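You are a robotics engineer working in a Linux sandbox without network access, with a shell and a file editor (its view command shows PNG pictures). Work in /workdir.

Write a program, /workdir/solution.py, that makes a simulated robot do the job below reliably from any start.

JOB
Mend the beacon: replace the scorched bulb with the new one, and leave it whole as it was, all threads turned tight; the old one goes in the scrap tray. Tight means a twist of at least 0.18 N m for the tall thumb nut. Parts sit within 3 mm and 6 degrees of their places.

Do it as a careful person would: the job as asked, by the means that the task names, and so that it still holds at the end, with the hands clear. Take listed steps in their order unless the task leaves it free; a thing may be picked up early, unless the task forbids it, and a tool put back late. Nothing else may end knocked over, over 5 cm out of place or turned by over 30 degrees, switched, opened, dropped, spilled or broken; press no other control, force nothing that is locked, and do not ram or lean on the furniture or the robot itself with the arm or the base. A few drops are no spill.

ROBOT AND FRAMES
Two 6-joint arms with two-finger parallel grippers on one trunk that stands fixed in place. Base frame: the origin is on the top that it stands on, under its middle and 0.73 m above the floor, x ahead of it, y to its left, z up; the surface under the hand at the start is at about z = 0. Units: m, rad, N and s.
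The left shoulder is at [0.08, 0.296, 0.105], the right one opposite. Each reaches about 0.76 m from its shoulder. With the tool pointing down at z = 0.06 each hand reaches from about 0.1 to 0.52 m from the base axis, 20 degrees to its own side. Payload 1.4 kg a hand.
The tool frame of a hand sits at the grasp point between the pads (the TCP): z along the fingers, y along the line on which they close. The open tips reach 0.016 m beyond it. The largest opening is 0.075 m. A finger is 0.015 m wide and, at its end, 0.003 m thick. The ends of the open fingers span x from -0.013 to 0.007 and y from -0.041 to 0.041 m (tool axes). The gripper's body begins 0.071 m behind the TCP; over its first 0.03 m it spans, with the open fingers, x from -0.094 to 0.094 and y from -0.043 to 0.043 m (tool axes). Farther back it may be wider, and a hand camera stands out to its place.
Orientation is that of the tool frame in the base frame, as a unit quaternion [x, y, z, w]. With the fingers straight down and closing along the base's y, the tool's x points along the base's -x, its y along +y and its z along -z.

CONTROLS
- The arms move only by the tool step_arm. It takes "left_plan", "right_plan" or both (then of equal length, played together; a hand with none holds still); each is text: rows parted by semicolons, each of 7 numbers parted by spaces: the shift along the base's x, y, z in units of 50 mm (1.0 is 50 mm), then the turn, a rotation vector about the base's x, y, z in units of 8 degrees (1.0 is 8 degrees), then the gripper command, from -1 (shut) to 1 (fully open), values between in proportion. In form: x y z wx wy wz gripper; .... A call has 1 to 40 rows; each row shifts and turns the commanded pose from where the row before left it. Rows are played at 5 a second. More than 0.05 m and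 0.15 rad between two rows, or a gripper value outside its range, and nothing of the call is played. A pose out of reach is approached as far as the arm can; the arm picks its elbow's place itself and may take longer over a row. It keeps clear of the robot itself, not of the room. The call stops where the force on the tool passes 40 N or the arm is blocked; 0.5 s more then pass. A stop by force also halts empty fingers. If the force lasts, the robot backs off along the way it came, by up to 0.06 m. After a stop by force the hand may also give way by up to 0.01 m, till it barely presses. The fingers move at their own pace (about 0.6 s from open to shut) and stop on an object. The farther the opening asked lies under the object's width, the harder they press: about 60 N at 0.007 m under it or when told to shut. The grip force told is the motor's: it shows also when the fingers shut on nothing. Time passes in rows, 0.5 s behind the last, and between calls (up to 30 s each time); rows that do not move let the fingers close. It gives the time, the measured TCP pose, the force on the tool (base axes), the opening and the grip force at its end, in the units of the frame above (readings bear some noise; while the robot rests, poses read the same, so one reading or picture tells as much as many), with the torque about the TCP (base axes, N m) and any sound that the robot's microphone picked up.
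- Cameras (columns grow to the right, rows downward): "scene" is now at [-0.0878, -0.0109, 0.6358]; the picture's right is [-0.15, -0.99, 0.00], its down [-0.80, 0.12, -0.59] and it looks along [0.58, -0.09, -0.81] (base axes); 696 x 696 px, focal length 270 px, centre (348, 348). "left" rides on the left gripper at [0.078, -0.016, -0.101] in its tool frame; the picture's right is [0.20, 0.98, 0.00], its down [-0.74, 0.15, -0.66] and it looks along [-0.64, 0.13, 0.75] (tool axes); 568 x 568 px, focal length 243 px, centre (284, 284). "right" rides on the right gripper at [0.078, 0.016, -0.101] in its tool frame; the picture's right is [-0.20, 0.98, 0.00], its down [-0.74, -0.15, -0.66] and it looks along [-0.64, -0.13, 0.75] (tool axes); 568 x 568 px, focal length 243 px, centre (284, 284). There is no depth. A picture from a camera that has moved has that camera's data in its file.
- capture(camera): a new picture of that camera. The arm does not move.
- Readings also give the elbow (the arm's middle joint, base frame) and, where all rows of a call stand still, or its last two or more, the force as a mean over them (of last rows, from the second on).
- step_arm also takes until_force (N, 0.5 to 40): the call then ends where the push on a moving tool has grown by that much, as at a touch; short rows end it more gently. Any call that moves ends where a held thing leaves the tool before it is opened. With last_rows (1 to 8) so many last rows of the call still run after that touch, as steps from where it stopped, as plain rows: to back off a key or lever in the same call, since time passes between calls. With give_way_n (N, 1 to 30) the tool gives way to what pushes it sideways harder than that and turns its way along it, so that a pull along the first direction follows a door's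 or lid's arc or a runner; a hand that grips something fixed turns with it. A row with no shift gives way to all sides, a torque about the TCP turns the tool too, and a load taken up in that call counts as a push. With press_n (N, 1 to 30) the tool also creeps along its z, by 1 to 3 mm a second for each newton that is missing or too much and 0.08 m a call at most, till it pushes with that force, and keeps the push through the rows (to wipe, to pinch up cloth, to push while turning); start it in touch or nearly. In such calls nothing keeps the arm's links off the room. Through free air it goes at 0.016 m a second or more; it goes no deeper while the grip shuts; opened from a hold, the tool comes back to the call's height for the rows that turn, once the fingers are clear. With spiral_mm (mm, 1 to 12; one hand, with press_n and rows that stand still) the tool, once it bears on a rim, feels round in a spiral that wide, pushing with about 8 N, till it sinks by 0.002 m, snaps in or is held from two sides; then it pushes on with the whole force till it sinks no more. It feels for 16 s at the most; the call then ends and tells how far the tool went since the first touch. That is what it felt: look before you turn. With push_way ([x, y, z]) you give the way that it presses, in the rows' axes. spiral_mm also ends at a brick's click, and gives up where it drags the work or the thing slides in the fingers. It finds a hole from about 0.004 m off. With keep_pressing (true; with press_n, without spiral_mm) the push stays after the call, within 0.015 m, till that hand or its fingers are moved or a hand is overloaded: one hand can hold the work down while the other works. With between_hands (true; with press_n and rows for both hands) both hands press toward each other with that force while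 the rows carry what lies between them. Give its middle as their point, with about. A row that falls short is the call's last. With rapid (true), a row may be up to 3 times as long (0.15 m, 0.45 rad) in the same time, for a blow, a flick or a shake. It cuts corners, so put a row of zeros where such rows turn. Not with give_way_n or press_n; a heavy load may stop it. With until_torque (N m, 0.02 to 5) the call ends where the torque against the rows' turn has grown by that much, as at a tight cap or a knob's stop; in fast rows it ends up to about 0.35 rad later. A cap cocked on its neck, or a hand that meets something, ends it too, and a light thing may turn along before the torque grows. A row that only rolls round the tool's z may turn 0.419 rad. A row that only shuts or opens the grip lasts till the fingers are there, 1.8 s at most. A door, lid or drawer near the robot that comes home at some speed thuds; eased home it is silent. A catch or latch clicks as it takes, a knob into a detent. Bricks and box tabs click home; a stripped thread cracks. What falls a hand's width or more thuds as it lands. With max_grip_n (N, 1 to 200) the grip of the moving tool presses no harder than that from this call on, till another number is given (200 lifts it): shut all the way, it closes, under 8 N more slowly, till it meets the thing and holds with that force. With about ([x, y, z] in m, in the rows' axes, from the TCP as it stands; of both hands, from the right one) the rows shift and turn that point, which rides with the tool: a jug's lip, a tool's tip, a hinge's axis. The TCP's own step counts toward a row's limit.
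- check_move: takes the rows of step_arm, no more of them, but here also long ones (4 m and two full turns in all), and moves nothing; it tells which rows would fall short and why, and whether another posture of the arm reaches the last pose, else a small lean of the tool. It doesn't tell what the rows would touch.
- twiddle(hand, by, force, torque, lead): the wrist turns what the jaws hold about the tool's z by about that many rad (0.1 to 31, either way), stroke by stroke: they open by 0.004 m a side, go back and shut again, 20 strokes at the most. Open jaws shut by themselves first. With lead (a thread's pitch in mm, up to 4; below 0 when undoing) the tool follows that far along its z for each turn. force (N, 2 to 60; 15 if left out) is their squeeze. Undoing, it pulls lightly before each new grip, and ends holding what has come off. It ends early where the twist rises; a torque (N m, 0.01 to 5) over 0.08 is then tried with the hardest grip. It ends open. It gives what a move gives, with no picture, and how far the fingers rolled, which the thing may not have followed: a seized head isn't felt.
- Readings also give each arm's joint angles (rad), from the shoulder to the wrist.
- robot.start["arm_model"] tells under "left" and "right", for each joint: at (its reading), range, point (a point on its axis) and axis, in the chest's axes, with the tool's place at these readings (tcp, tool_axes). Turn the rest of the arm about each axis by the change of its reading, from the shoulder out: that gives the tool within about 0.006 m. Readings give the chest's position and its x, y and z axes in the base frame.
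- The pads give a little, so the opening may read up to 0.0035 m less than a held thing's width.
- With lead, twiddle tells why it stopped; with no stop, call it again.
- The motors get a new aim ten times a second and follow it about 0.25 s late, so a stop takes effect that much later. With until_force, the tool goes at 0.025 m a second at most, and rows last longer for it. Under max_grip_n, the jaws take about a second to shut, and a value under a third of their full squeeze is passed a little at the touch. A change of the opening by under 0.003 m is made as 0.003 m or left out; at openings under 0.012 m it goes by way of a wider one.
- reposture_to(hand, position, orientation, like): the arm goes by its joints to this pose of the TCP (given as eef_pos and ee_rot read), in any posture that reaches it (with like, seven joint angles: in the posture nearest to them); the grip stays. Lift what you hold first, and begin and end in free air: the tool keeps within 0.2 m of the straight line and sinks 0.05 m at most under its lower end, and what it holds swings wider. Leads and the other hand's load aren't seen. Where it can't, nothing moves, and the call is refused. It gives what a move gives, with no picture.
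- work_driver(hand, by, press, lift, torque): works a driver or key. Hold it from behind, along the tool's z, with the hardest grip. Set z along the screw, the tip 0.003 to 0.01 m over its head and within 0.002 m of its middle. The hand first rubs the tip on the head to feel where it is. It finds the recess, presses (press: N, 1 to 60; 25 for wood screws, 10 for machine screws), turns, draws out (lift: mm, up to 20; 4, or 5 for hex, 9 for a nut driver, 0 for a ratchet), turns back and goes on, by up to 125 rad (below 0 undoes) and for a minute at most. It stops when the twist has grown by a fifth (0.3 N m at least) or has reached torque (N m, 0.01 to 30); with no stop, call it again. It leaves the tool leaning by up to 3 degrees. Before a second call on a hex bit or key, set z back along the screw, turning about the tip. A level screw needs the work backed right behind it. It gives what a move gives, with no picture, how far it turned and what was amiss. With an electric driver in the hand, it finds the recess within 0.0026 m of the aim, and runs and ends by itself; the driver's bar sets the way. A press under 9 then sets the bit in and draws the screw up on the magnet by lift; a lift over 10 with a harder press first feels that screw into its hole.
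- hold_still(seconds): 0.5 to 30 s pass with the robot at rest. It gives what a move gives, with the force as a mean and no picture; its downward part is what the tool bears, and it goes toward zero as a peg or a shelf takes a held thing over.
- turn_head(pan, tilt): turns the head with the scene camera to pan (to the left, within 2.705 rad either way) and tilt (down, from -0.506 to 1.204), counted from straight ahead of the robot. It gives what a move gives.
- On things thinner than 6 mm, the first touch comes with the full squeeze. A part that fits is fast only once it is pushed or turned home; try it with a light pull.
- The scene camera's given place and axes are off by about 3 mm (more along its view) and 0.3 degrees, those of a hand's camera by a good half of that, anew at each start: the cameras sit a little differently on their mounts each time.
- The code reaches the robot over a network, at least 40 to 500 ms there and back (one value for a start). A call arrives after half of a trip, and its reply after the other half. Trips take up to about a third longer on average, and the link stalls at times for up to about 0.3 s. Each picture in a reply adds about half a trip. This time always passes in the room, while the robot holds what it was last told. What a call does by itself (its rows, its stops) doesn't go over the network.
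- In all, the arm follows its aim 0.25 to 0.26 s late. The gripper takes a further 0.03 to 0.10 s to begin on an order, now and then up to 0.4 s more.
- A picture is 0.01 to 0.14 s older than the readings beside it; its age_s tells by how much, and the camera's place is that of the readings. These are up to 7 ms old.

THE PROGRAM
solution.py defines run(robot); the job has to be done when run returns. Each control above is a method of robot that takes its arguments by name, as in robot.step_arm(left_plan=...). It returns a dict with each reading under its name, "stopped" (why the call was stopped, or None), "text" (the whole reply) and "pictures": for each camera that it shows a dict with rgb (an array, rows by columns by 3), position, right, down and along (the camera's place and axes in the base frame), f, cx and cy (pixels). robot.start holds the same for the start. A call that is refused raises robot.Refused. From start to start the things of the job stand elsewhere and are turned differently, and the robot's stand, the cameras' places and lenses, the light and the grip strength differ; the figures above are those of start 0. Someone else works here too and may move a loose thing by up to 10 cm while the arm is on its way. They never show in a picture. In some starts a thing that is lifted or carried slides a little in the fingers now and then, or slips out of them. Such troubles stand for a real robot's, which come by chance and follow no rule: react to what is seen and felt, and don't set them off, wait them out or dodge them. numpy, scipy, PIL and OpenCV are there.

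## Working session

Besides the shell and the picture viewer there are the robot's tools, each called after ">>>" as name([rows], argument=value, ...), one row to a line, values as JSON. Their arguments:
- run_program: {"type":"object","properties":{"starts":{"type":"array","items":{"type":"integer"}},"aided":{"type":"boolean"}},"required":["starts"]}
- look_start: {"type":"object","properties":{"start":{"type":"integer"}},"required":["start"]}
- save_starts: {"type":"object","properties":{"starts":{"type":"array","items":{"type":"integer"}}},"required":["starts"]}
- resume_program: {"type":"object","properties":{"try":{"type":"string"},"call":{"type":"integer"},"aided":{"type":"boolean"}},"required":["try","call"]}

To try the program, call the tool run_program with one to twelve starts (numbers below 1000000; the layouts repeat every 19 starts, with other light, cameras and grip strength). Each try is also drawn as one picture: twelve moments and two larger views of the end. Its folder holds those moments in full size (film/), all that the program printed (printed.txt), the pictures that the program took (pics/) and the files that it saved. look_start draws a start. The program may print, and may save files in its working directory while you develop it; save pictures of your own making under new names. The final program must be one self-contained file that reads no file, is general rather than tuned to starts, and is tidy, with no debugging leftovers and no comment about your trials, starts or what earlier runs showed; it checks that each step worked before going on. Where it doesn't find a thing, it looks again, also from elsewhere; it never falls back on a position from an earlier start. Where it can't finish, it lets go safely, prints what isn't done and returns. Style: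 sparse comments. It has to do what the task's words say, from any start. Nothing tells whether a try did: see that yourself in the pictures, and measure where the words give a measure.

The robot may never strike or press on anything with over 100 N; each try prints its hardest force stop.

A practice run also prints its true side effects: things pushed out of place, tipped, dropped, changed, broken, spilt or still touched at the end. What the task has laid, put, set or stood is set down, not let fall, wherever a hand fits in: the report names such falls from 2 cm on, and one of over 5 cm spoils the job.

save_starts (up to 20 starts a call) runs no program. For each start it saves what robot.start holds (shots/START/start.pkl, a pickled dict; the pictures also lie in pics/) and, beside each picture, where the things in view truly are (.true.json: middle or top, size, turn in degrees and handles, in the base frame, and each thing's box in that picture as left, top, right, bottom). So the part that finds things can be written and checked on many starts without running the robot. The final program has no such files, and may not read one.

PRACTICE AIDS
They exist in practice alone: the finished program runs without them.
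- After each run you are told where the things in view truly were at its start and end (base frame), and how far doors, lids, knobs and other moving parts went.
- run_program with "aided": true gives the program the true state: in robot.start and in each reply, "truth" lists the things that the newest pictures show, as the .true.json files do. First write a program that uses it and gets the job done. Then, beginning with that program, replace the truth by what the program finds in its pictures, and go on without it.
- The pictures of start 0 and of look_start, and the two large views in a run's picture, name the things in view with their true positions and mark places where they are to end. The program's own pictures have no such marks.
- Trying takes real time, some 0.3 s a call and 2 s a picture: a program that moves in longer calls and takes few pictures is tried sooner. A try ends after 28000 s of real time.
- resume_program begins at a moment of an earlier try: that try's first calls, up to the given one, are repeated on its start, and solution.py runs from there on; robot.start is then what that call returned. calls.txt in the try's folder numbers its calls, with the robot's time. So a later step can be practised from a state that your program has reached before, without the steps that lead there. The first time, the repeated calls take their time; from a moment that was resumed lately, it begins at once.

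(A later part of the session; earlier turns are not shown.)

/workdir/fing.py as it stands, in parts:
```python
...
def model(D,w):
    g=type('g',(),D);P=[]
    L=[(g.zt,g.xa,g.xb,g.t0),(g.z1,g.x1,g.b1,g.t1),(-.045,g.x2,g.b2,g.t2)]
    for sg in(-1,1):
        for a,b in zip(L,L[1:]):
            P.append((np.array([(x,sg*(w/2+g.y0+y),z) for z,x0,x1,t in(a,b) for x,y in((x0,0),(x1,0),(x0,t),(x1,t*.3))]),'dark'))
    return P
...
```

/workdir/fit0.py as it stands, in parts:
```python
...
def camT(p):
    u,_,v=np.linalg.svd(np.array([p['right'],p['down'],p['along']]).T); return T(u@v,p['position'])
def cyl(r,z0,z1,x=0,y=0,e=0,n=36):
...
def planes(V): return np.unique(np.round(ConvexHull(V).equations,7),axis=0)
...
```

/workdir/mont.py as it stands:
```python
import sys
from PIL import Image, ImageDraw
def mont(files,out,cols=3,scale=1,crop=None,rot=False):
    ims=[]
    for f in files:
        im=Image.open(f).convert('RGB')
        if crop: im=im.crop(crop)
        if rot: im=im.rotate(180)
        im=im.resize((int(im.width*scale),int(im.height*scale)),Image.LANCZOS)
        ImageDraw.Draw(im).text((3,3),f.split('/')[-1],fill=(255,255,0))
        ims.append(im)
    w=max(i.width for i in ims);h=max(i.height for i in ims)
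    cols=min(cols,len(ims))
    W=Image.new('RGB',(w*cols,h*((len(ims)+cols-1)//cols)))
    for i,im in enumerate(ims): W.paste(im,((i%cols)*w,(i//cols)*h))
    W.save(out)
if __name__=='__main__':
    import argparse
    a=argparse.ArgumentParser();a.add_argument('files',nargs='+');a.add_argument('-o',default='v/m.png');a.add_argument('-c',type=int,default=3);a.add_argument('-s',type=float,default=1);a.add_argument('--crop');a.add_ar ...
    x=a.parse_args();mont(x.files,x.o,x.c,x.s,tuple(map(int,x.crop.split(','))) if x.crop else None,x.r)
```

```bash
mkdir -p /workdir/src; cd /workdir; cat > src/a_geom.py <<'EOF'
"""Mend the beacon: take it apart, swap the bulb, and build it up again."""
import cv2
import numpy as np
from scipy.ndimage import map_coordinates
from scipy.spatial import ConvexHull
from scipy.spatial.transform import Rotation

inv = np.linalg.inv
norm = np.linalg.norm
HANDS = ('left', 'right')
UP = np.array([0.0, 0.0, 1.0])
FULL = 0.075


class Trouble(Exception):
    """A step did not work."""


# ---------------------------------------------------------------- poses

def spin(v):
    a = float(np.sqrt(v[0] ** 2 + v[1] ** 2 + v[2] ** 2))
    if a < 1e-12:
        return np.eye(3)
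    K = np.array([[0, -v[2], v[1]], [v[2], 0, -v[0]], [-v[1], v[0], 0]]) / a
    return np.eye(3) + np.sin(a) * K + (1 - np.cos(a)) * K @ K


def rotvec(R):
    return cv2.Rodrigues(np.ascontiguousarray(R[:3, :3]))[0].ravel() if np.trace(R[:3, :3]) < 2.9 else _small(R)


def _small(R):
    v = np.array([R[2, 1] - R[1, 2], R[0, 2] - R[2, 0], R[1, 0] - R[0, 1]]) / 2
    s = norm(v)
    return v * np.arcsin(s) / s if s > 1e-12 else v


def pose(p=(0, 0, 0), R=np.eye(3)):
    T = np.eye(4)
    T[:3, :3], T[:3, 3] = R, p
    return T


def flat(x, y, yaw=0.0, z=0.0):
    return pose((x, y, z), spin((0, 0, yaw)))


def exp6(x):
    return pose(x[:3], spin(x[3:]))


def log6(T):
    return np.r_[T[:3, 3], rotvec(T)]


def gap(A, B):
    """Shift and turn, in the world's axes, that lead from pose A to pose B."""
    return np.r_[B[:3, 3] - A[:3, 3], rotvec(B[:3, :3] @ A[:3, :3].T)]


def shifted(T, d):
    d = np.r_[d, np.zeros(6 - len(d))]
    return pose(T[:3, 3] + d[:3], spin(d[3:]) @ T[:3, :3])


def raised(T, dz):
    return shifted(T, (0, 0, dz))


def carry(T, P):
    return np.asarray(P) @ T[:3, :3].T + T[:3, 3]


def unit(v):
    return np.asarray(v, float) / max(norm(v), 1e-12)


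def square(R):
    u, _, v = np.linalg.svd(R)
    return u @ v


def heading(v):
    return float(np.arctan2(v[1], v[0]))


def wrap(a, period=2 * np.pi):
    return (a + period / 2) % period - period / 2


def lean(T):
    return float(np.arccos(np.clip(T[2, 2], -1, 1)))


def facing(yaw, tilt=0.0):
    """Tool axes: fingers down, leaning by tilt toward the heading yaw, in which the camera looks."""
    return spin((0, 0, yaw)) @ spin((0, -tilt, 0)) @ np.diag([-1.0, 1.0, -1.0])


# ---------------------------------------------------------------- shapes

class Solid:
    """A convex piece; kind says how its outline shows (None: it only hides others)."""

    def __init__(self, points, kind=None):
        self.V, self.kind = np.array(points, float), kind
        self.planes = np.unique(np.round(ConvexHull(self.V).equations, 7), axis=0)
        self.middle = (self.V.min(0) + self.V.max(0)) / 2
        self.radius = norm(self.V - self.middle, axis=1).max()

    def hides(self, eye, P, slack):
        D = P - eye
        length = norm(D, axis=1)
        near = norm(np.cross(D, self.middle - eye), axis=1) < self.radius * length
        out = np.zeros(len(P), bool)
        if near.any():
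            den = D[near] @ self.planes[:, :3].T
            t = -(self.planes[:, :3] @ eye + self.planes[:, 3]) / np.where(np.abs(den) < 1e-12, 1e-12, den)
            t0, t1 = np.where(den < 0, t, -9).max(1), np.where(den >= 0, t, 9).min(1)
            out[near] = (t0 < t1) & (t1 > 0) & (t0 < 1 - slack / length[near])
        return out

    def distance(self, P):
        return (P @ self.planes[:, :3].T + self.planes[:, 3]).max(-1)


def drum(r, z0, z1, x=0.0, edge=0.0, n=32):
    rings = [(r, z0)]
    rings += [(r - edge * (1 - np.cos(b)), z1 - edge * (1 - np.sin(b)))
              for b in np.linspace(0, np.pi / 2, 4 if edge else 1)]
    return np.array([(x + q * np.cos(a), q * np.sin(a), z) for q, z in rings for a in np.arange(n) * 2 * np.pi / n])


def block(hx, hy, z0, z1, edge=0.0, x=0.0):
    arc = np.linspace(0, np.pi / 2, 4 if edge else 1)
    d = np.array([(np.cos(a) * np.cos(b), np.sin(a) * np.cos(b), np.sin(b)) for a in arc for b in arc])
    half = np.array([hx, hy, (z1 - z0) / 2]) - edge
    corners = [np.array([i, j, k]) * (half + edge * d) for i in (-1, 1) for j in (-1, 1) for k in (-1, 1)]
    return np.vstack(corners) + (x, 0, (z0 + z1) / 2)


def rod(a, b, r):
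    a, b = np.array(a, float), np.array(b, float)
    u = unit(np.cross(b - a, (0.3, 0.5, 0.8)))
    v = np.cross(unit(b - a), u)
    return np.array([p + r * (u * np.cos(t) + v * np.sin(t)) for p in (a, b) for t in np.arange(10) * np.pi / 5])


def fingers(width, kind='dark'):
    levels = [(0.0162, 0.005, -0.0073, 0.00255), (-0.012, 0.0058, -0.0289, 0.007), (-0.062, 0.006, -0.0492, 0.0278)]
    return [Solid([(x, side * (width / 2 + 0.0004 + y), z) for z, near, far, thick in pair
                   for x, y in ((near, 0), (far, 0), (near, thick), (far, 0.3 * thick))], kind)
            for side in (-1, 1) for pair in zip(levels, levels[1:])]


EOF
cat > src/c_vision.py <<'EOF'
# ---------------------------------------------------------------- outlines in pictures

class View:
    """A picture, the camera's pose, and what of the robot's own hand blocks the sight."""

    def __init__(self, picture, T=None):
        self.rgb, self.f = picture['rgb'], picture['f']
        self.c = np.array([picture['cx'], picture['cy']]) - 0.5
        self.given = pose(picture['position'], square(np.array([picture[k] for k in ('right', 'down', 'along')]).T))
        self.T = self.given if T is None else T
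        self.own, self.last_row = [], self.rgb.shape[0] - 5
        rgb = self.rgb.astype(np.float32)
        tone = np.log(cv2.GaussianBlur(rgb, (0, 0), 1.0) + 12)
        self.F = np.dstack([cv2.GaussianBlur(rgb.mean(2), (0, 0), 0.7),
                            tone[..., 0] - tone[..., 2], tone[..., 0] - tone[..., 1]])
        self._slopes = {}

    def flatten(self, Pc):
        return self.c + self.f * Pc[..., :2] / np.maximum(Pc[..., 2:], 1e-3)

    def pixel(self, P):
        return self.flatten(carry(inv(self.T), P))

    def ground(self, uv, z=0.0):
        uv = np.asarray(uv, float)
        d = np.concatenate([(uv - self.c) / self.f, np.ones(uv.shape[:-1] + (1,))], -1) @ self.T[:3, :3].T
        return self.T[:3, 3] + d * (z - self.T[2, 3]) / np.minimum(d[..., 2:], -1e-3)

    def inside(self, uv):
        return (uv > 4).all(-1) & (uv[..., 0] < self.rgb.shape[1] - 5) & (uv[..., 1] < self.last_row)

    def read(self, uv):
        at = [uv[..., 1], uv[..., 0]]
        return np.stack([map_coordinates(self.F[..., k], at, order=1, mode='nearest') for k in range(3)], -1)

    def slopes(self, blur):
        if blur not in self._slopes:
            G = cv2.GaussianBlur(self.F, (0, 0), blur)
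            g = np.stack([cv2.Sobel(G, -1, 1, 0), cv2.Sobel(G, -1, 0, 1)], -1) * (0.5 + blur) / 4
            g[..., 0, :] /= G[..., :1] + 25
            self._slopes[blur] = g
        return self._slopes[blur]

    def blockers(self):
        return [(s, self.T @ T) for s, T in self.own]


KINDS = ('dark', 'warm', 'red', 'light', 'any')


def strength(kind, g):
    """How well a step g (inside minus outside: lightness, warmth, redness) suits an outline of that kind."""
    light, warm, red = g[..., 0], g[..., 1], g[..., 2]
    return np.choose(kind, [-light, 0.7 * np.abs(light) + 2.5 * warm, 0.6 * red, light, norm(g, axis=-1)])


def outline(view, shape, T, others=(), step=2.5, hide=True):
    """Visible outline of a shape: points in its own frame, outward normals in the picture, kinds, pieces."""
    M = inv(view.T) @ T
    found = []
    for i, s in enumerate(shape):
        Pc = carry(M, s.V)
        if s.kind is None or Pc[:, 2].min() < 0.005:
            continue
        uv = view.flatten(Pc)
        a = cv2.convexHull(uv.astype(np.float32), returnPoints=False).ravel()
        b = np.roll(a, -1)
        side = norm(uv[b] - uv[a], axis=1) + 1e-9
        ends = np.r_[0, np.cumsum(side)]
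        at = np.arange(step / 2, min(ends[-1], 4000), step)
        k = np.searchsorted(ends, at) - 1
        a, b, t = a[k], b[k], (at - ends[k]) / side[k]
        t = (t * Pc[a, 2] / (t * Pc[a, 2] + (1 - t) * Pc[b, 2]))[:, None]
        n = (uv[b] - uv[a])[:, ::-1] * (1, -1) / side[k, None]
        n *= np.sign(((uv[a] - uv.mean(0)) * n).sum(1))[:, None]
        found.append((s.V[a] * (1 - t) + s.V[b] * t, n, np.full(len(k), KINDS.index(s.kind)), np.full(len(k), i)))
    if not found:
        return np.zeros((0, 3)), np.zeros((0, 2)), np.zeros(0, int), np.zeros(0, int)
    P, n, kind, piece = (np.concatenate(x) for x in zip(*found))
    Pc = carry(M, P)
    ok = carry(T, P)[:, 2] > -0.001
    if hide:
        ok &= view.inside(view.flatten(Pc))
        others = list(others) + view.blockers()
    pixel = np.c_[n, np.zeros(len(n))] * Pc[:, 2:] / view.f @ M[:3, :3]
    for i, (s, S) in enumerate([(s, T) for s in shape] + list(others)):
        eye, to_solid = carry(inv(S), view.T[:3, 3]), inv(S) @ T
        for off, slack in ((0, 3e-4), (2.2, 2e-3), (-2.2, 2e-3)):
            w = np.flatnonzero(ok & (piece != i))
            ok[w] = ~s.hides(eye, carry(to_solid, P[w] + off * pixel[w]), slack)
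    return P[ok], n[ok], kind[ok], piece[ok]


def nearest_edges(view, uv, n, kind, reach):
    s = np.arange(-reach - 1.5, reach + 1.51, 0.5)
    F = view.read(uv[:, None] + s[None, :, None] * n[:, None])
    g = F[:, :-4] - F[:, 4:]
    g[..., 0] /= F[..., 0].mean(1, keepdims=True) + 25
    s, score = s[2:-2], strength(kind[:, None], g)
    peak = (score[:, 1:-1] >= score[:, :-2]) & (score[:, 1:-1] >= score[:, 2:])
    k = np.argmax(np.clip(score[:, 1:-1], 0, None) * np.exp(-0.75 * (s[1:-1] / reach) ** 2) * peak, 1) + 1
    i = np.arange(len(k))
    a, b, c = score[i, k - 1], score[i, k], score[i, k + 1]
    d = s[k] + 0.5 * np.clip(0.5 * (a - c) / np.minimum(a - 2 * b + c, -1e-9), -1, 1)
    return d, np.clip((b - 0.03) / 0.1, 0, 1) * peak[i, k - 1]


class Fit:
    """Pose of a shape that lays its outline on the edges in some views, given a prior (mean T0, covariance S)."""

    def __init__(self, views, shape, T0, S, others=(), start=None, reaches=(6, 4, 3, 2, 2)):
        self.T, self.views = T0 if start is None else start, views
        prior = inv(S)
        for reach in reaches:
            self.marks = []
            for v in views:
                P, n, kind, piece = outline(v, shape, self.T, others)
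                uv = v.pixel(carry(self.T, P))
                d, w = nearest_edges(v, uv, n, kind, reach)
                self.marks.append([P, n, uv + d[:, None] * n, w, d, piece])
            for _ in range(5):
                self.info, pull = np.zeros((6, 6)), np.zeros(6)
                for v, m in zip(views, self.marks):
                    P, n, target, w = m[:4]
                    M = inv(v.T) @ self.T
                    Pc = carry(M, P)
                    m[4] = r = ((target - v.flatten(Pc)) * n).sum(1)
                    g = v.f / Pc[:, 2:] * np.c_[n, -(n * Pc[:, :2]).sum(1) / Pc[:, 2]] @ M[:3, :3]
                    J, W = np.c_[g, np.cross(P, g)], 2 * w / (1 + (r / (0.3 * reach)) ** 2) ** 2
                    self.info += J.T @ (J * W[:, None])
                    pull += J.T @ (W * r)
                off = log6(inv(T0) @ self.T)
                self.T = self.T @ exp6(np.linalg.solve(self.info + prior, pull - prior @ off))
        self.off = log6(inv(T0) @ self.T)
        self.cov = inv(self.info + prior)
        self.good = np.concatenate([(m[3] > 0.2) & (np.abs(m[4]) < 0.9) for m in self.marks])
        self.piece = np.concatenate([m[5] for m in self.marks])
        self.count = int(self.good.sum())
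        self.share = self.count / max(len(self.good), 12)


def scores(view, P, n, kind, blur, cap=0.2):
    """Mean edge support of outline points P (hypotheses by points by 3, world) with picture normals n."""
    uv = view.pixel(P)
    seen = view.inside(uv)
    ij = np.clip(np.round(uv).astype(int), 0, view.rgb.shape[0] - 1)
    g = -(view.slopes(blur)[ij[..., 1], ij[..., 0]] * n[..., None, :]).sum(-1)
    return (np.clip(strength(kind, g), -cap, cap) * seen).sum(-1) / max(len(kind), 1) / cap


def slide(view, shape, T, span, others=()):
    """Best start for a fit among small swings of the camera, up to span pixels."""
    P, n, kind, _ = outline(view, shape, T, others, step=4, hide=False)
    Pc = carry(inv(view.T) @ T, P)
    grid = np.arange(-span, span + 0.1, 2) / view.f
    rolls = np.radians([-5, -2.5, 0, 2.5, 5]) if span > 12 else [0]
    turns = np.array([spin((a, b, c)) for a in grid for b in grid for c in rolls])
    s = np.concatenate([scores(view, carry(view.T, Pc @ R.transpose(0, 2, 1)), n, kind, 1.3)
                        for R in np.array_split(turns, 1 + len(turns) // 500)])
    return view.T @ pose(R=turns[s.argmax()]) @ inv(view.T) @ T


def spread(*sigmas):
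    return np.diag(np.square(sigmas))


EOF
cat > src/d_arm.py <<'EOF'
# ---------------------------------------------------------------- the arms

class Chain:
    """Kinematics of one arm from the robot's own model."""

    def __init__(self, start, hand):
        m, used = start['arm_model'][hand], [0, 1, 3, 4, 5, 6]
        chest = pose(start['chest position'], square(np.array(start['chest axes']).T))
        self.at, self.range = np.array(m['at'])[used], np.array(m['range'])[used]
        self.points = carry(chest, np.array(m['point'])[used])
        self.axes = np.array([unit(a) for a in np.array(m['axis'])[used]]) @ chest[:3, :3].T
        self.tool = chest @ pose(m['tcp'], square(np.array(m['tool_axes']).T))
        self.foot = self.points[0, :2]

    def forward(self, q):
        R, t = np.eye(3), np.zeros(3)
        axes, points = np.zeros((6, 3)), np.zeros((6, 3))
        for i in range(6):
            axes[i], points[i] = R @ self.axes[i], R @ self.points[i] + t
            R = R @ spin(self.axes[i] * (q[i] - self.at[i]))
            t = points[i] - R @ self.points[i]
        T = pose(t, R) @ self.tool
        return T, np.vstack([np.cross(axes, T[:3, 3] - points).T, axes.T]), points

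    def solve(self, T, q=None):
        if q is None:
            d = T[:2, 3] - self.foot
            turn = wrap(heading(d) - heading(self.tool[:2, 3] - self.foot))
            roll = wrap(heading(np.cross(T[:3, 1], UP)) - heading(d))
            q = np.array([self.at[0] + turn * self.axes[0, 2], 0.2, 1.7, 1.0, 1.57, roll * np.sign(self.axes[5, 2])])
        q = np.array(q, float)
        for _ in range(25):
            now, J, _ = self.forward(q)
            e = gap(now, T)
            if np.abs(e).max() < 2e-5:
                return q
            d = np.linalg.solve(J.T @ J + 1e-5 * np.eye(6), J.T @ e)
            q += d * min(1, 0.5 / np.abs(d).max())
        return None

    def margin(self, q):
        return -1.0 if q is None else float(min((q - self.range[:, 0]).min(), (self.range[:, 1] - q).min()))

    def load(self, q):
        """Rough gravity torques on the joints."""
        T, J, p = self.forward(q)
        masses = [((p[1] + p[2]) / 2, 12, 2), ((p[2] + p[3]) / 2, 9, 3), (p[4], 4, 4), ((p[5] + T[:3, 3]) / 2, 8, 6)]
        torque = np.zeros(6)
        for at, weight, joints in masses:
            torque[:joints] += (np.cross(at - p, (0, 0, -weight)) * J[3:].T).sum(1)[:joints]
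        return torque


MOUNT = {'left': pose((0.0775, -0.0159, -0.1007), spin(np.radians([-34.33, -27.95, 74.72]))),
         'right': pose((0.0774, 0.0162, -0.10145), spin(np.radians([-29.47, -36.25, 96.83])))}
PLAY = np.radians([0.1, 0.1, 0.1, 0.15, 0.15, 0.2])


class Calibration:
    """Kalman filter over the beacon's place, each arm's joint offsets and sag, and the cameras' mounts."""
    FIRST = {'left': 3, 'right': 19, 'scene': 35}

    def __init__(self, start):
        self.chain = {h: Chain(start, h) for h in HANDS}
        arm = np.r_[np.radians([1.0, 1.0, 1.0, 2.0, 2.5, 3.5]), 0.001, 0.001, 0.004, 0.004, [0.0012] * 3, [0.002] * 3]
        self.P = np.diag(np.r_[0.02, 0.02, 0.15, arm, arm, [0.003] * 3, [0.005] * 3] ** 2)
        self.x = np.zeros(len(self.P))

    def beacon(self, x=None):
        return flat(*(self.x if x is None else x)[:3])

    def bend(self, hand, q, x=None):
        a = (self.x if x is None else x)[self.FIRST[hand]:]
        return a[:6] + np.r_[0, a[6:10], 0] * self.chain[hand].load(q)

    def mount(self, hand, x=None):
        a = (self.x if x is None else x)[self.FIRST[hand]:]
        return MOUNT[hand] @ exp6(a[10:16])

    def tool(self, hand, q, x=None):
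        return self.chain[hand].forward(q + self.bend(hand, q, x))[0]

    def joints(self, hand, T, near=None):
        """Joint readings at which the tool truly is at T."""
        q = self.chain[hand].solve(T, None if near is None else near + self.bend(hand, near))
        return None if q is None else q - self.bend(hand, q - self.x[self.FIRST[hand]:][:6])

    def camera(self, view, x=None):
        x = self.x if x is None else x
        if view.name == 'scene':
            return view.given @ exp6(x[self.FIRST['scene']:])
        return self.tool(view.name, view.q, x) @ self.mount(view.name, x)

    def expect(self, seen):
        """Jacobian of the pose seen(x), as a small move in its own frame, with respect to the state."""
        back = inv(seen(self.x))
        return np.array([log6(back @ seen(self.x + d)) / 1e-5 for d in 1e-5 * np.eye(len(self.x))]).T

    def learn(self, G, S, fit):
        PG = self.P @ G.T
        self.x = self.x + PG @ np.linalg.solve(S, fit.off)
        self.P = self.P - PG @ fit.info @ inv(np.eye(6) + S @ fit.info) @ PG.T
        self.P = (self.P + self.P.T) / 2

    def see_fingers(self, view, width):
        own, view.own = view.own, []
        T = view.T @ inv(self.mount(view.name))
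        G = self.expect(lambda x: inv(self.mount(view.name, x)))
        S = G @ self.P @ G.T + spread(1e-4, 1e-4, 1e-4, 5e-4, 5e-4, 5e-4)
        shape = fingers(width)
        fit = Fit([view], shape, T, S, reaches=(7, 5, 3, 2, 2))
        view.own = own
        if fit.count > 90:
            self.learn(G, S, fit)
        return fit

    def see_beacon(self, view, shape, others=()):
        """Fit the beacon in a view; a good fit teaches the filter and sets the view's pose."""
        B = self.beacon()
        view.T = self.camera(view)
        G = self.expect(lambda x: inv(self.camera(view, x)) @ self.beacon(x))
        S = G @ self.P @ G.T + spread(2e-4, 2e-4, 2e-4, 1e-3, 1e-3, 1e-3)
        if view.name != 'scene':
            T, J, _ = self.chain[view.name].forward(view.q)
            J = np.vstack([J[:3] + np.cross(J[3:].T, B[:3, 3] - T[:3, 3]).T, J[3:]])
            J = np.kron(np.eye(2), B[:3, :3].T) @ J * PLAY
            S = S + J @ J.T
        doubt = np.sqrt(np.trace(S[:3, :3])) * view.f / norm(view.T[:3, 3] - B[:3, 3])
        if doubt > 2.5:
            start = slide(view, shape, B, min(40, 2 * int(1.5 * doubt + 2)))
            fit = Fit([view], shape, B, S, others, start, (6, 5, 4, 3, 2, 2))
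        else:
            fit = Fit([view], shape, B, S, others, None, (4, 3, 2, 2))
        fit.ok = fit.count > 45 and fit.share > 0.45 and fit.off @ np.linalg.solve(S, fit.off) < 50
        if fit.ok:
            seen = inv(view.T) @ fit.T
            self.learn(G, S, fit)
            view.T = self.beacon() @ inv(seen)
            fit.T = self.beacon()
        return fit


EOF
cat > src/b_parts.py <<'EOF'
STUD = 0.064
WIRES = [(0.029 * np.cos(a), 0.029 * np.sin(a)) for a in np.radians([45, 135, 225, 315])]
BASE = [Solid(block(0.083, 0.043, -0.01, 0.028, 0.0048), 'warm'), Solid(block(0.1044, 0.0118, 0, 0.002), 'any')]
NUT = [Solid(drum(0.0128, 0.0156, 0.028), 'dark'), Solid(drum(0.0062, 0, 0.0156), 'warm'),
       Solid(drum(0.003, 0.028, 0.0284, n=16), 'dark')]
GUARD = ([Solid(drum(0.009, 0.056, 0.0708, edge=0.001), 'any'), Solid(drum(0.031, 0, 0.003), 'any'),
          Solid(block(0.074, 0.0099, 0, 0.003), 'any')]
         + [Solid(rod((x, y, 0.003), (x, y, 0.056), 0.0015)) for x, y in WIRES]
         + [Solid(rod((0, 0, 0.058), (x, y, 0.058), 0.0015)) for x, y in WIRES])
LENS = [Solid(drum(0.023, 0.004, 0.0545, edge=0.0055), 'red'), Solid(drum(0.029, 0, 0.004), 'red')]


def moved(shape, T):
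    return [Solid(carry(T, s.V), s.kind) for s in shape]


EOF
cat > dbg.py <<'EOF'
import cv2,numpy as np
def drawfit(fits,vi=0,k=4,pad=15):
    fits=fits if isinstance(fits,list) else [fits]
    v=fits[0].views[vi];ms=[f.marks[vi] for f in fits]
    uv=np.vstack([m[2]-m[4][:,None]*m[1] for m in ms]);w=np.concatenate([m[3] for m in ms]);r=np.concatenate([m[4] for m in ms])
    if len(uv)==0: return v.rgb[::-1,::-1]
    lo=np.maximum(uv.min(0).astype(int)-pad,0);hi=uv.max(0).astype(int)+pad
    im=cv2.resize(v.rgb[lo[1]:hi[1],lo[0]:hi[0]],None,fx=k,fy=k,interpolation=cv2.INTER_CUBIC)
    for u,ww,rr in zip(uv,w,r):
        cv2.circle(im,tuple(((u-lo+.5)*k).astype(int)),1,(0,255,0) if ww>0.2 and abs(rr)<0.9 else (0,80,255),-1)
    return im if getattr(v,'name','')=='scene' else im[::-1,::-1]
def tile(ims,out='v/m.png',cols=3,size=500,names=None):
    cols=min(cols,len(ims))
    W=np.zeros((size*((len(ims)+cols-1)//cols),size*cols,3),np.uint8)
    for i,im in enumerate(ims):
        f=size/max(im.shape[:2]);im=cv2.resize(np.ascontiguousarray(im),None,fx=f,fy=f,interpolation=cv2.INTER_AREA if f<1 else cv2.INTER_CUBIC)[:size,:size].copy()
        if names: cv2.putText(im,str(names[i]),(3,14),0,0.5,(255,255,0))
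        W[i//cols*size:i//cols*size+im.shape[0],i%cols*size:i%cols*size+im.shape[1]]=im
    cv2.imwrite(out,W[...,::-1])
EOF
cat > t_cal.py <<'EOF'
import glob,pickle,time
exec(''.join(open(f).read() for f in sorted(glob.glob('src/[a-d]_*.py'))))
from dbg import *
np.set_printoptions(precision=2,suppress=True,linewidth=170)
lgd=pickle.load(open('runs/003_start2/log.pkl','rb'));cal=Calibration(lgd['start']);cal.x[:3]=.243,.006,-1.55
cal.P[:3,:3]=spread(.004,.004,.03)
shape=BASE+moved(NUT,pose((STUD,0,.035)))+moved(NUT,pose((-STUD,0,.035)))+moved(GUARD,pose((0,0,.032)))+moved(LENS[:1],pose((0,0,.028)))
for i,e in enumerate(lgd['log'][:32]):
    t=time.time();h=e['cam'];r=e['r'];v=View(e['pic']);v.name=h;v.last_row=372
    v.q=cal.chain[h].solve(pose(r[h+'_eef_pos'],Rotation.from_quat(r[h+'_ee_rot']).as_matrix()),np.array(r[h+'_joint angles'])[[0,1,3,4,5,6]])
    v.T=cal.camera(v)
    if i%16<2: f=cal.see_fingers(v,.075);print('fingers',f.count,f.share,cal.mount(h)[:3,3]*1e3)
    v.own=[(s,inv(cal.mount(h))) for s in fingers(.075)]
    pre=cal.tool(h,v.q);f=cal.see_beacon(v,shape);now=v.T@inv(cal.mount(h))
    print(h,f.ok,f.count,round(f.share,2),gap(pre,now)*[1e3,1e3,1e3,57,57,57],gap(cal.tool(h,v.q),now)*[1e3,1e3,1e3,57,57,57],round(time.time()-t,2))
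print(cal.x[:3]*1e3)
for k in(3,19):print(np.degrees(cal.x[k:k+6]),cal.x[k+6:k+16]*1e3)
EOF
python t_cal.py
```

```text
fingers 202 0.6778523489932886 [  77.91   17.43 -101.24]
right True 348 0.77 [ 3.31 -8.26 -2.37 -2.28 -0.3   3.99] [ 0.93  0.15  0.32 -0.05 -0.04 -0.01] 1.08
fingers 205 0.6879194630872483 [  77.91   17.45 -101.23]
right True 364 0.79 [-0.01  0.81  0.19  0.11 -0.15  0.21] [-0.03  0.39  0.1   0.05 -0.07  0.17] 0.23
right True 338 0.74 [-0.25  0.55 -0.6  -0.04  0.    0.2 ] [-0.12  0.36 -0.39 -0.04 -0.03  0.26] 0.24
right True 279 0.83 [ 0.15  0.08  0.58  0.03 -0.14 -0.45] [ 0.3   0.32  0.4   0.05 -0.07 -0.19] 0.11
right True 365 0.84 [ 0.75 -0.74  0.2  -0.   -0.2  -0.61] [ 0.85 -0.3   0.13  0.01 -0.12 -0.34] 0.12
right True 370 0.84 [ 0.73 -0.55 -0.14  0.03 -0.15 -0.38] [ 0.79 -0.05 -0.08  0.02 -0.11 -0.27] 0.12
right True 301 0.83 [-0.01  0.4  -0.18  0.1   0.08 -0.09] [-0.05  0.37 -0.15  0.07  0.06 -0.12] 0.11
right True 326 0.77 [-0.81  0.08  0.59  0.03  0.1   0.06] [-0.43  0.44  0.49  0.03  0.07  0.1 ] 0.12
right True 309 0.69 [0.17 0.78 1.06 0.29 0.05 0.1 ] [-0.07  0.36  0.84  0.22  0.03  0.  ] 0.12
right True 296 0.83 [ 0.9  -0.58  0.15 -0.01 -0.05 -0.26] [ 0.85 -0.56  0.14 -0.01 -0.05 -0.25] 0.11
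right True 316 0.75 [ 0.2  -0.23  0.12  0.01 -0.18  0.11] [ 0.13 -0.22  0.12  0.   -0.15  0.09] 0.12
right True 311 0.75 [-0.24 -0.28 -0.17 -0.01  0.18  0.01] [-0.18 -0.15 -0.15  0.    0.14 -0.05] 0.12
right True 321 0.79 [-0.37  0.38 -0.05 -0.07 -0.02  0.15] [-0.37  0.39 -0.05 -0.06 -0.02  0.14] 0.12
right True 239 0.8 [ 0.09  0.83  1.   -0.03  0.04  0.01] [-0.61 -0.25  0.48 -0.05  0.06 -0.04] 0.11
right True 222 0.79 [-0.45 -0.42  0.37 -0.31  0.18  0.02] [-1.07 -1.4  -0.33 -0.28  0.18 -0.04] 0.11
right True 217 0.81 [ 0.46 -0.01  0.68 -0.11 -0.03 -0.11] [ 0.05 -0.61  0.27 -0.1  -0.03 -0.11] 0.1
fingers 206 0.6936026936026936 [ 78.25 -16.48 -99.98]
left True 371 0.75 [-0.54 -0.62 -1.08  0.97 -0.66  3.2 ] [-0.09  0.07 -0.03  0.06  0.05  0.01] 1.03
fingers 202 0.6778523489932886 [ 78.24 -16.54 -99.97]
left True 407 0.77 [ 0.09  0.24 -0.13 -0.01  0.08  0.1 ] [ 0.04  0.11 -0.07 -0.    0.04  0.05] 0.24
left True 331 0.64 [-1.64  0.34 -0.59  0.03 -0.04 -0.33] [-0.76  0.06 -0.38  0.04 -0.02 -0.27] 0.24
left True 276 0.79 [ 0.18 -0.38  0.59 -0.11 -0.11  0.18] [ 0.2  -0.32  0.43 -0.09 -0.07  0.12] 0.11
left True 331 0.76 [ 0.01 -1.11  0.64 -0.3   0.2  -0.07] [-0.37 -0.86  0.5  -0.2   0.12  0.03] 0.12
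left True 365 0.77 [ 0.31 -1.08  0.84 -0.42  0.16 -0.18] [-0.17 -0.66  0.61 -0.27  0.11 -0.02] 0.12
left True 285 0.79 [ 0.56  0.35  0.15  0.02 -0.1   0.41] [ 0.62  0.2   0.12  0.01 -0.08  0.32] 0.11
left True 350 0.82 [ 0.24  1.01 -0.09  0.17 -0.07  0.37] [ 0.4   0.67 -0.1   0.14 -0.04  0.27] 0.12
left True 362 0.86 [ 0.5   0.9  -0.11  0.05 -0.08  0.19] [ 0.75  0.29 -0.06  0.03 -0.06  0.09] 0.12
left True 287 0.77 [-0.75 -0.52  0.05  0.02 -0.03 -0.16] [-0.62 -0.49  0.04  0.02 -0.02 -0.16] 0.12
left True 426 0.81 [-0.01  0.14 -0.47 -0.03  0.12  0.15] [-0.06  0.16 -0.41 -0.02  0.1   0.15] 0.13
left True 313 0.72 [ 0.02  0.46  0.17  0.12 -0.28 -0.09] [ 0.17  0.29  0.15  0.09 -0.24 -0.11] 0.12
left True 319 0.77 [ 0.37  0.11 -0.15  0.08 -0.07  0.13] [ 0.33  0.1  -0.14  0.07 -0.06  0.13] 0.12
left True 191 0.66 [ 0.07  0.14  0.55 -0.03  0.    0.03] [ 0.01  0.36  0.31 -0.    0.01  0.03] 0.11
left True 231 0.8 [-1.05  2.03 -1.36  0.34  0.21  0.07] [-0.6   1.51 -0.96  0.29  0.16  0.01] 0.11
left True 207 0.73 [ 0.01  0.21 -0.09  0.05 -0.05 -0.12] [ 0.06  0.14 -0.07  0.05 -0.05 -0.12] 0.11
[  241.04     9.29 -1575.17]
[ 0.72 -0.03 -0.09  0.15  2.04  3.62] [ 0.44  0.56  2.19 -1.24 -0.6  -0.98 -0.09  0.65  1.73  0.8 ]
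[-0.19  0.61 -0.77  1.42  0.22 -4.2 ] [ 0.81  0.31  3.28 -1.53  1.22 -0.62 -0.41  1.15 -0.52 -0.19]
```

```bash
cd /workdir; cat > src/e_rig.py <<'EOF'
class Rig:
    """The robot, moved and read in true poses."""

    def __init__(self, robot):
        self.robot, self.now = robot, dict(robot.start)
        self.cal = Calibration(robot.start)
        self.chain = self.cal.chain
        self.grip = {h: 1.0 for h in HANDS}
        self.nudge = {h: np.zeros(6) for h in HANDS}

    def call(self, name, **args):
        reply = getattr(self.robot, name)(**args)
        self.now.update(reply)
        return reply

    def reading(self, hand):
        return pose(self.now[hand + '_eef_pos'], Rotation.from_quat(self.now[hand + '_ee_rot']).as_matrix())

    def q(self, hand):
        told = np.array(self.now[hand + '_joint angles'])[[0, 1, 3, 4, 5, 6]]
        q = self.chain[hand].solve(self.reading(hand), told)
        return told if q is None or np.abs(q - told).max() > 0.03 else q

    def tool(self, hand):
        return shifted(self.cal.tool(hand, self.q(hand)), self.nudge[hand])

    def joints(self, hand, T, near=None):
        return self.cal.joints(hand, shifted(T, -self.nudge[hand]), near)

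    def width(self, hand):
        return self.now[hand + '_gripper_width']

    def force(self, hand):
        return np.array(self.now[hand + '_contact_force'])

    def look(self, name):
        view = View(self.call('capture', camera=name)['pictures'][name])
        view.name = name
        if name != 'scene':
            view.q, view.last_row = self.q(name), 372
            view.own = [(s, inv(self.cal.mount(name))) for s in fingers(self.width(name))]
        view.T = self.cal.camera(view) if name == 'scene' else self.tool(name) @ self.cal.mount(name)
        return view

    def play(self, hand, steps, **options):
        rows = ['%.4f %.4f %.4f %.4f %.4f %.4f %.4f' % (*(d[:3] / 0.05), *(d[3:] / np.radians(8)), self.grip[hand])
                for d in steps]
        for i in range(0, len(rows), 40):
            reply = self.call('step_arm', **{hand + '_plan': ';'.join(rows[i:i + 40])}, **options)
            if reply['stopped']:
                break
        return reply

    def follow(self, hand, qs, speed=0.025, rest=1, **options):
        """Go through these joint readings, from where the arm is."""
        chain, steps = self.chain[hand], []
        q0, last = self.q(hand), self.reading(hand)
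        for q1 in qs:
            d = gap(chain.forward(q0)[0], chain.forward(q1)[0])
            n = 1 + int(max(norm(d[:3]) / speed, norm(d[3:]) / 0.11, np.abs(q1 - q0).max() / 0.13))
            for k in range(1, n + 1):
                T = chain.forward(q0 + (q1 - q0) * k / n)[0]
                steps.append(gap(last, T))
                last = T
            q0 = q1
        return self.play(hand, steps + [np.zeros(6)] * rest, **options)

    def line(self, hand, T, start=None, q=None):
        """Joint readings along the straight line to T, or None if it leaves the arm's reach."""
        start, q = (self.tool(hand), self.q(hand)) if start is None else (start, q)
        d, qs = gap(start, T), []
        n = 1 + int(max(norm(d[:3]) / 0.02, norm(d[3:]) / 0.15))
        for k in range(1, n + 1):
            q = self.joints(hand, shifted(start, d * k / n), q)
            if self.chain[hand].margin(q) < 0:
                return None
            qs.append(q)
        return qs

    def straight(self, hand, T, **options):
        qs = self.line(hand, T)
        if qs is None:
            raise Trouble('the %s hand cannot reach %s' % (hand, np.round(T[:3, 3], 3)))
        return self.follow(hand, qs, **options)

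    def jaws(self, hand, width, force=None):
        self.grip[hand] = float(np.clip(2 * width / FULL - 1, -1, 1))
        self.play(hand, [np.zeros(6)] * 2, **({} if force is None else {'max_grip_n': force}))
        return self.width(hand)


EOF
cat > devlib.py <<'EOF'
import glob,pickle,time,sys,os
exec(''.join(open(f).read() for f in sorted(glob.glob('/workdir/src/[a-y]_*.py'))))
from dbg import *
np.set_printoptions(precision=2,suppress=True,linewidth=190)
U=np.array([1e3,1e3,1e3,57.3,57.3,57.3])
def truth(r,name,i=0): return [t for t in r['truth'] if t['name']==name][i]
def brief(r,h):
    skip=('eef','ee_rot','elbow','chest','head','joints allow','joint angles',('left' if h=='right' else 'right')+'_')
    return ' | '.join(l for l in r['text'].split('\n') if not any(s in l for s in skip))
EOF
cat > solution.py <<'EOF'
import sys; sys.path.insert(0,'/workdir')
from devlib import *
def run(robot):
    g=Rig(robot);cal=g.cal;t=truth(robot.start,'red lens');cal.x[:3]=*t['centre'][:2],np.radians(t['yaw']);cal.P[:3,:3]=spread(.001,.001,.002)
    nuts={1:moved(NUT,pose((STUD,0,.035))),-1:moved(NUT,pose((-STUD,0,.035)))}
    shape=BASE+nuts[1]+nuts[-1]+moved(GUARD,pose((0,0,.032)))+moved(LENS[:1],pose((0,0,.028)))
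    h='right';B=cal.beacon();c=B[:3,3];yaw=heading(c[:2]-g.chain[h].foot)
    def see():
        v=g.look(h);f=cal.see_beacon(v,shape);e=gap(g.tool(h),v.T@inv(cal.mount(h)));print('see',f.ok,f.count,round(f.share,2),e*U);return v
    def go(T,**k):
        r=g.straight(h,T,**k);print('go err',gap(T,g.tool(h))*U,g.force(h),r['stopped']);return r
    g.follow(h,[g.joints(h,pose((.25,-.25,.15),facing(0,.1)))])
    for dz,roll in((0,0),(0,.8),(0,-.8),(0,0)):
        g.follow(h,[g.joints(h,pose(c+(-.02,-.03,.135),facing(yaw+roll,.1)))])
        if roll==0:cal.see_fingers(g.look(h),.075)
        see()
    N=carry(B,(STUD,0,.057));yaw=heading(N[:2]-g.chain[h].foot)
    g.jaws(h,.04)
    T=pose(N,facing(yaw))
    go(raised(T,.07));go(raised(T,.03));see();go(raised(T,.03));go(raised(T,.03));go(T,speed=.01);see();go(T);go(T)
    for i in range(3):
        r=g.play(h,[np.zeros(6)]*3);print('rest',gap(T,g.tool(h))*U,g.force(h))
    print(g.jaws(h,0,20),g.now[h+'_gripper_force'],gap(T,g.tool(h))*U);see()
    pickle.dump((cal.x,cal.P),open('/workdir/cal2.pkl','wb'))
    for i in range(5):
        r=g.call('twiddle',hand=h,by=-12.56,force=25,torque=.5,lead=-1.0);print(brief(r,h));print(gap(T,g.tool(h))*U,g.q(h));see()
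        print([x['centre'] for x in g.now['truth'] if x['name']=='tall thumb nut'],[x['yaw'] for x in g.now['truth'] if x['name']=='tall thumb nut'])
        if g.width(h)<.028:break
EOF
```

```text
(no output)
```

>>> run_program(starts=[2], aided=true)

```text
start 2: the program ran to its end; ended at 108 s after 28 calls; force stops 0; side effects: none; picture: runs/005_start2/film.png
truly, at the start (base frame, m): red lens middle [0.24, 0.01, 0.055], turned -90.0 degrees; wire guard middle [0.24, 0.01, 0.067], turned -90.0 degrees; new bulb middle [0.161, -0.125, 0.01], turned -11.0 degrees; tall thumb nut middle [0.24, 0.074, 0.049], turned -90.0 degrees; tall thumb nut middle [0.24, -0.054, 0.049], turned -90.0 degrees; scrap tray inside top [0.35, -0.19, 0.004], turned -90.0 degrees; standby battery middle [0.34, 0.405, 0.029], turned -90.0 degrees; scrap tray middle [0.35, -0.19, 0.013], turned -90.0 degrees; standby battery middle [0.34, 0.465, 0.029], turned -90.0 degrees; red clamp bar middle [0.225, 0.425, 0.005], turned -90.0 degrees; clear fuse cover middle [0.135, 0.43, 0.015], turned -90.0 degrees; leaflet middle [0.516, -0.007, 0.133], turned -89.0 degrees; brass thumb nut middle [0.135, 0.53, 0.009], turned 90.0 degrees; brass thumb nut middle [0.135, 0.59, 0.009], turned 90.0 degrees; leaflet middle [0.529, 0.7, 0.133], turned -90.0 degrees
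truly, at the end (base frame, m): red lens middle [0.239, 0.011, 0.055], turned -89.0 degrees; wire guard middle [0.24, 0.01, 0.067], turned -90.0 degrees; new bulb middle [0.161, -0.125, 0.01], turned -11.0 degrees; tall thumb nut middle [0.24, 0.074, 0.049], turned -90.0 degrees; tall thumb nut middle [0.24, -0.054, 0.049], turned -38.0 degrees; scrap tray inside top [0.35, -0.19, 0.004], turned -90.0 degrees; standby battery middle [0.34, 0.405, 0.029], turned -90.0 degrees; scrap tray middle [0.35, -0.19, 0.013], turned -90.0 degrees; standby battery middle [0.34, 0.465, 0.029], turned -90.0 degrees; red clamp bar middle [0.225, 0.425, 0.005], turned -90.0 degrees; leaflet middle [0.516, -0.007, 0.133], turned -89.0 degrees; clear fuse cover middle [0.135, 0.43, 0.015], turned -90.0 degrees; brass thumb nut middle [0.135, 0.53, 0.009], turned 90.0 degrees; brass thumb nut middle [0.135, 0.59, 0.009], turned 90.0 degrees; leaflet middle [0.529, 0.7, 0.133], turned -90.0 degrees
see True 269 0.83 [ 0.38 -0.06  0.09 -0.03 -0.05  0.01]
see True 396 0.88 [ 0.72 -0.3   0.02 -0.06 -0.14  0.05]
see True 321 0.76 [-1.1   0.87  0.04  0.1   0.25  0.13]
see True 292 0.82 [ 0.56 -0.16  0.15  0.02 -0.05 -0.15]
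go err [-0.38  2.75  1.1   0.65 -0.48  0.48] [-0.1  0.7  0.3] None
go err [ 0.42 -2.29  1.09 -0.28  0.74  0.17] [-0.3  0.8  1.9] None
see True 224 0.72 [-0.25  0.31  0.51  0.08 -0.01  0.08]
go err [-0.01 -0.37 -0.79 -0.03  0.21 -0.27] [0.8 0.3 0.8] None
go err [-0.19  0.73 -1.1  -0.04 -0.05 -0.06] [ 0.1  0.4 -0.6] None
go err [ 0.2  -0.18 17.22  0.87 -0.64  0.09] [ 3.2  1.9 11.7] None
see True 219 0.67 [ 0.66 -0.59  0.92 -0.01 -0.08 -0.13]
go err [-0.27 -1.72 13.29  1.3   0.08 -0.06] [ 0.7 -4.5 16.5] None
go err [-0.26 -1.53 12.81  1.09 -0.02 -0.05] [ 0.9 -8.5 22.2] None
rest [-0.26 -1.63 12.81  1.09 -0.02 -0.05] [-0.3 -8.3 22.2]
rest [-0.26 -1.63 12.81  1.09 -0.02 -0.05] [ 0.3 -8.2 21.6]
rest [-0.16 -1.63 12.81  1.09 -0.02 -0.05] [ 0.2 -9.2 22. ]
0.0252 16.2 [-2.12 -0.41  3.76  0.02  0.61 -1.69]
see True 171 0.64 [ 0.78 -0.41  1.6   0.24 -0.1  -0.43]
t: 107.6 | right_contact_force: [1.0, 0.9, 0.4] | right_mean force: [0.58, 1.4, 0.47] | right_ft_torque: [0.02, 0.02, 0.01] | right_gripper_width: 0.0 | right_gripper_force: 0.0 | fingers rolled: -0.89 | strokes: 2 | stopped: the grip shut on nothing
[ 3.18 -4.46 28.52 -1.54  1.88 94.47] [ 1.08  0.15  1.83  1.17  1.58 -1.44]
see True 201 0.66 [ 1.17 -0.06 -0.12 -0.04 -0.22  0.25]
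[[0.24, 0.074, 0.049], [0.24, -0.054, 0.049]] [-90.0, -38.0]
```

```bash
cd /workdir; cat runs/005_start2/calls.txt | tail -14 | tr '\n' ';'; P=runs/005_start2/pics; python mont.py $(ls $P/*right.png | tail -4) -r -s 1.5 -c 4 --crop 130,130,440,440 -o v/m.png
```

```text
15 22.4 s capture;16 23.8 s step_arm;17 25.0 s step_arm;18 26.7 s step_arm;19 26.9 s capture;20 28.4 s step_arm;21 29.6 s step_arm;22 30.9 s step_arm;23 32.3 s step_arm;24 33.6 s step_arm;25 35.6 s step_arm;26 35.8 s capture;27 107.6 s twiddle;28 107.9 s capture;
```

View /workdir/v/m.png

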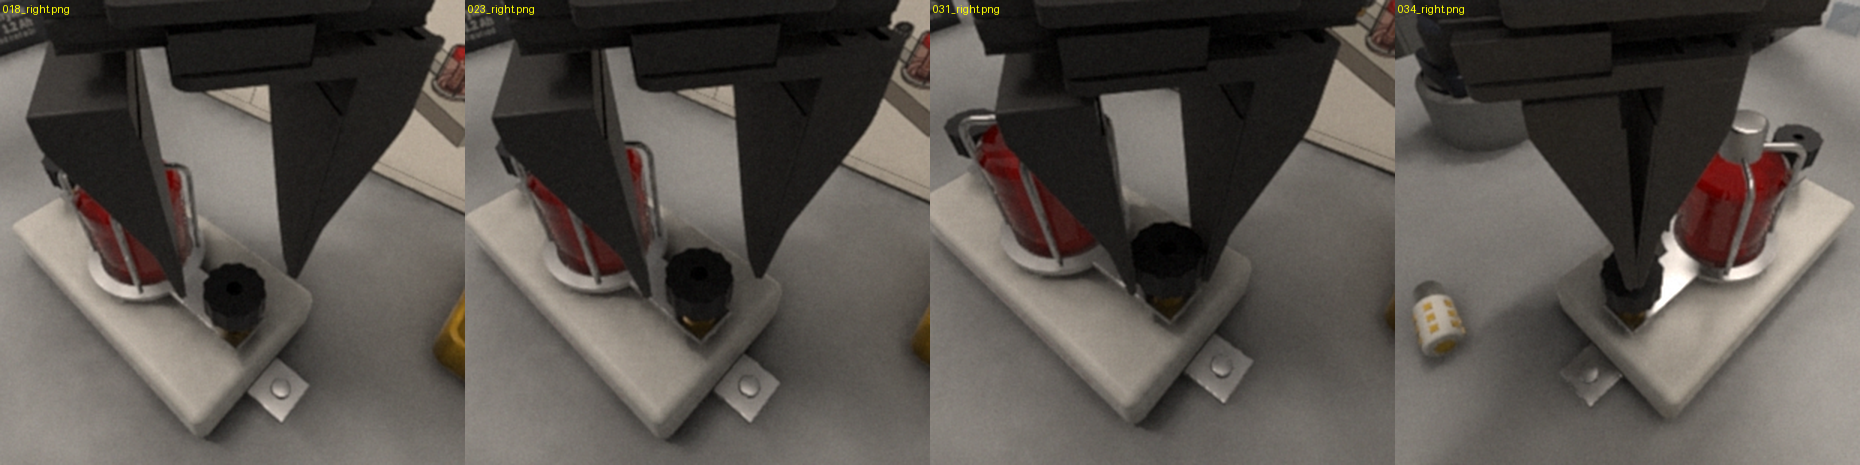

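```bash
cd /workdir; sed -i '/^    print(h,f.ok/d;/^print/d;/^for k in/d' t_cal.py; cat >> t_cal.py <<'EOF'
ims=[]
for e in lgd['log'][32:34]:
    r=e['r'];Q={h:cal.chain[h].solve(pose(r[h+'_eef_pos'],Rotation.from_quat(r[h+'_ee_rot']).as_matrix()),np.array(r[h+'_joint angles'])[[0,1,3,4,5,6]]) for h in HANDS}
    v=View(e['pic']);v.name='left';v.q=Q['left'];v.T=cal.camera(v);T=cal.tool('right',Q['right']);w=r['right_gripper_width']
    print(carry(inv(T),v.T[:3,3]),w)
    xs,zs=np.meshgrid(np.arange(-130,110,.3),np.arange(-170,30,.3))
    uv=v.pixel(carry(T,np.dstack([xs,0*xs+w*500+3,zs])*1e-3)).astype(np.float32)
    im=(255*(cv2.remap(v.rgb,uv[...,0],uv[...,1],cv2.INTER_CUBIC)/255.)**.5).astype(np.uint8)
    for x in range(-120,110,20):
        for z in range(-160,30,20): cv2.circle(im,(int((x+130)/.3),int((z+170)/.3)),2,(255,0,0) if x*z else (255,255,0),-1)
    ims.append(im)
cv2.imwrite('v/m.png',np.hstack(ims)[...,::-1])
EOF
python t_cal.py | tail -2
```

```text
[-0.    0.27 -0.05] 0.075
[ 0.    0.26 -0.05] 0.0
```

View /workdir/v/m.png

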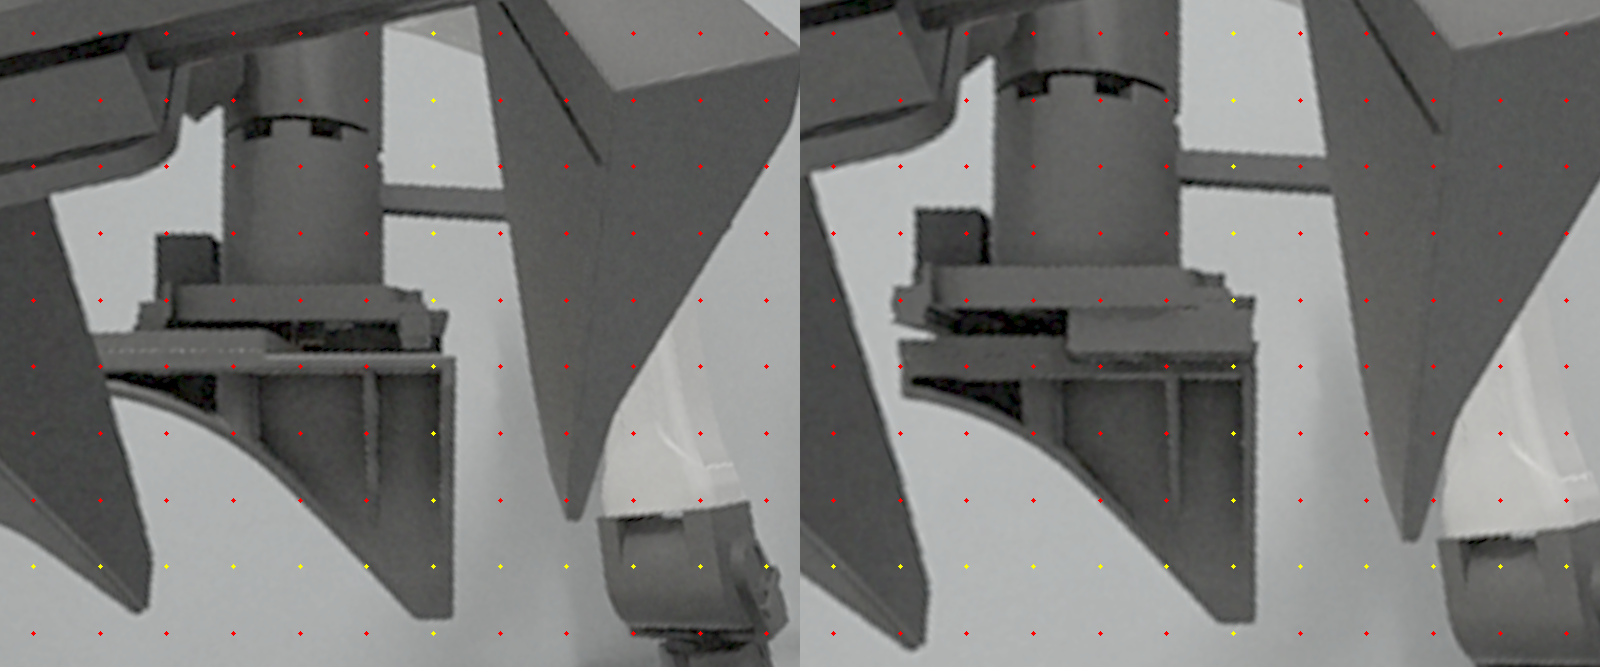

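```bash
cd /workdir; cat > solution.py <<'EOF'
import sys; sys.path.insert(0,'/workdir')
from devlib import *
def run(robot):
    g=Rig(robot);h='right';T=pose((.25,-.17,.04),facing(.5))
    g.follow(h,[g.joints(h,raised(T,.08))]);g.jaws(h,.03);g.straight(h,T)
    T0=g.reading(h);cmd=np.zeros(6)
    def st(d,n=1,rest=1,**k):
        nonlocal cmd
        d=np.r_[d,np.zeros(6-len(d))]/U;cmd=cmd+d
        r=g.play(h,[d/n]*n+[np.zeros(6)]*rest,**k);print(cmd*U,gap(T0,g.reading(h))*U,g.force(h),np.array(r[h+'_ft_torque']),r['stopped'],r['t'])
    for d in [1]*5+[-1]*5: st([d,0,0])
    print()
    for d in [1]*4+[-1]*4: st([0,d,0])
    print()
    st([0,0,-20],4)
    for i in range(5):st([0,0,-5])
    st([0,0,0],1,5);st([0,0,25],3);st([0,0,20],3)
    print('until');st([0,0,-40],20,0,until_force=3);print(brief(g.now,h));st([0,0,0]);st([0,0,10])
    print('until');st([0,0,-40],40,0,until_force=6);st([0,0,0]);st([0,0,10])
    print('press');st([0,0,0],10,0,press_n=5);print(brief(g.now,h));st([0,0,0]);st([0,0,20])
    print('roll')
    for d in (2,2,2,-2,-2,-2,-2):st([0,0,0,0,0,d])
EOF
```

```text
(no output)
```

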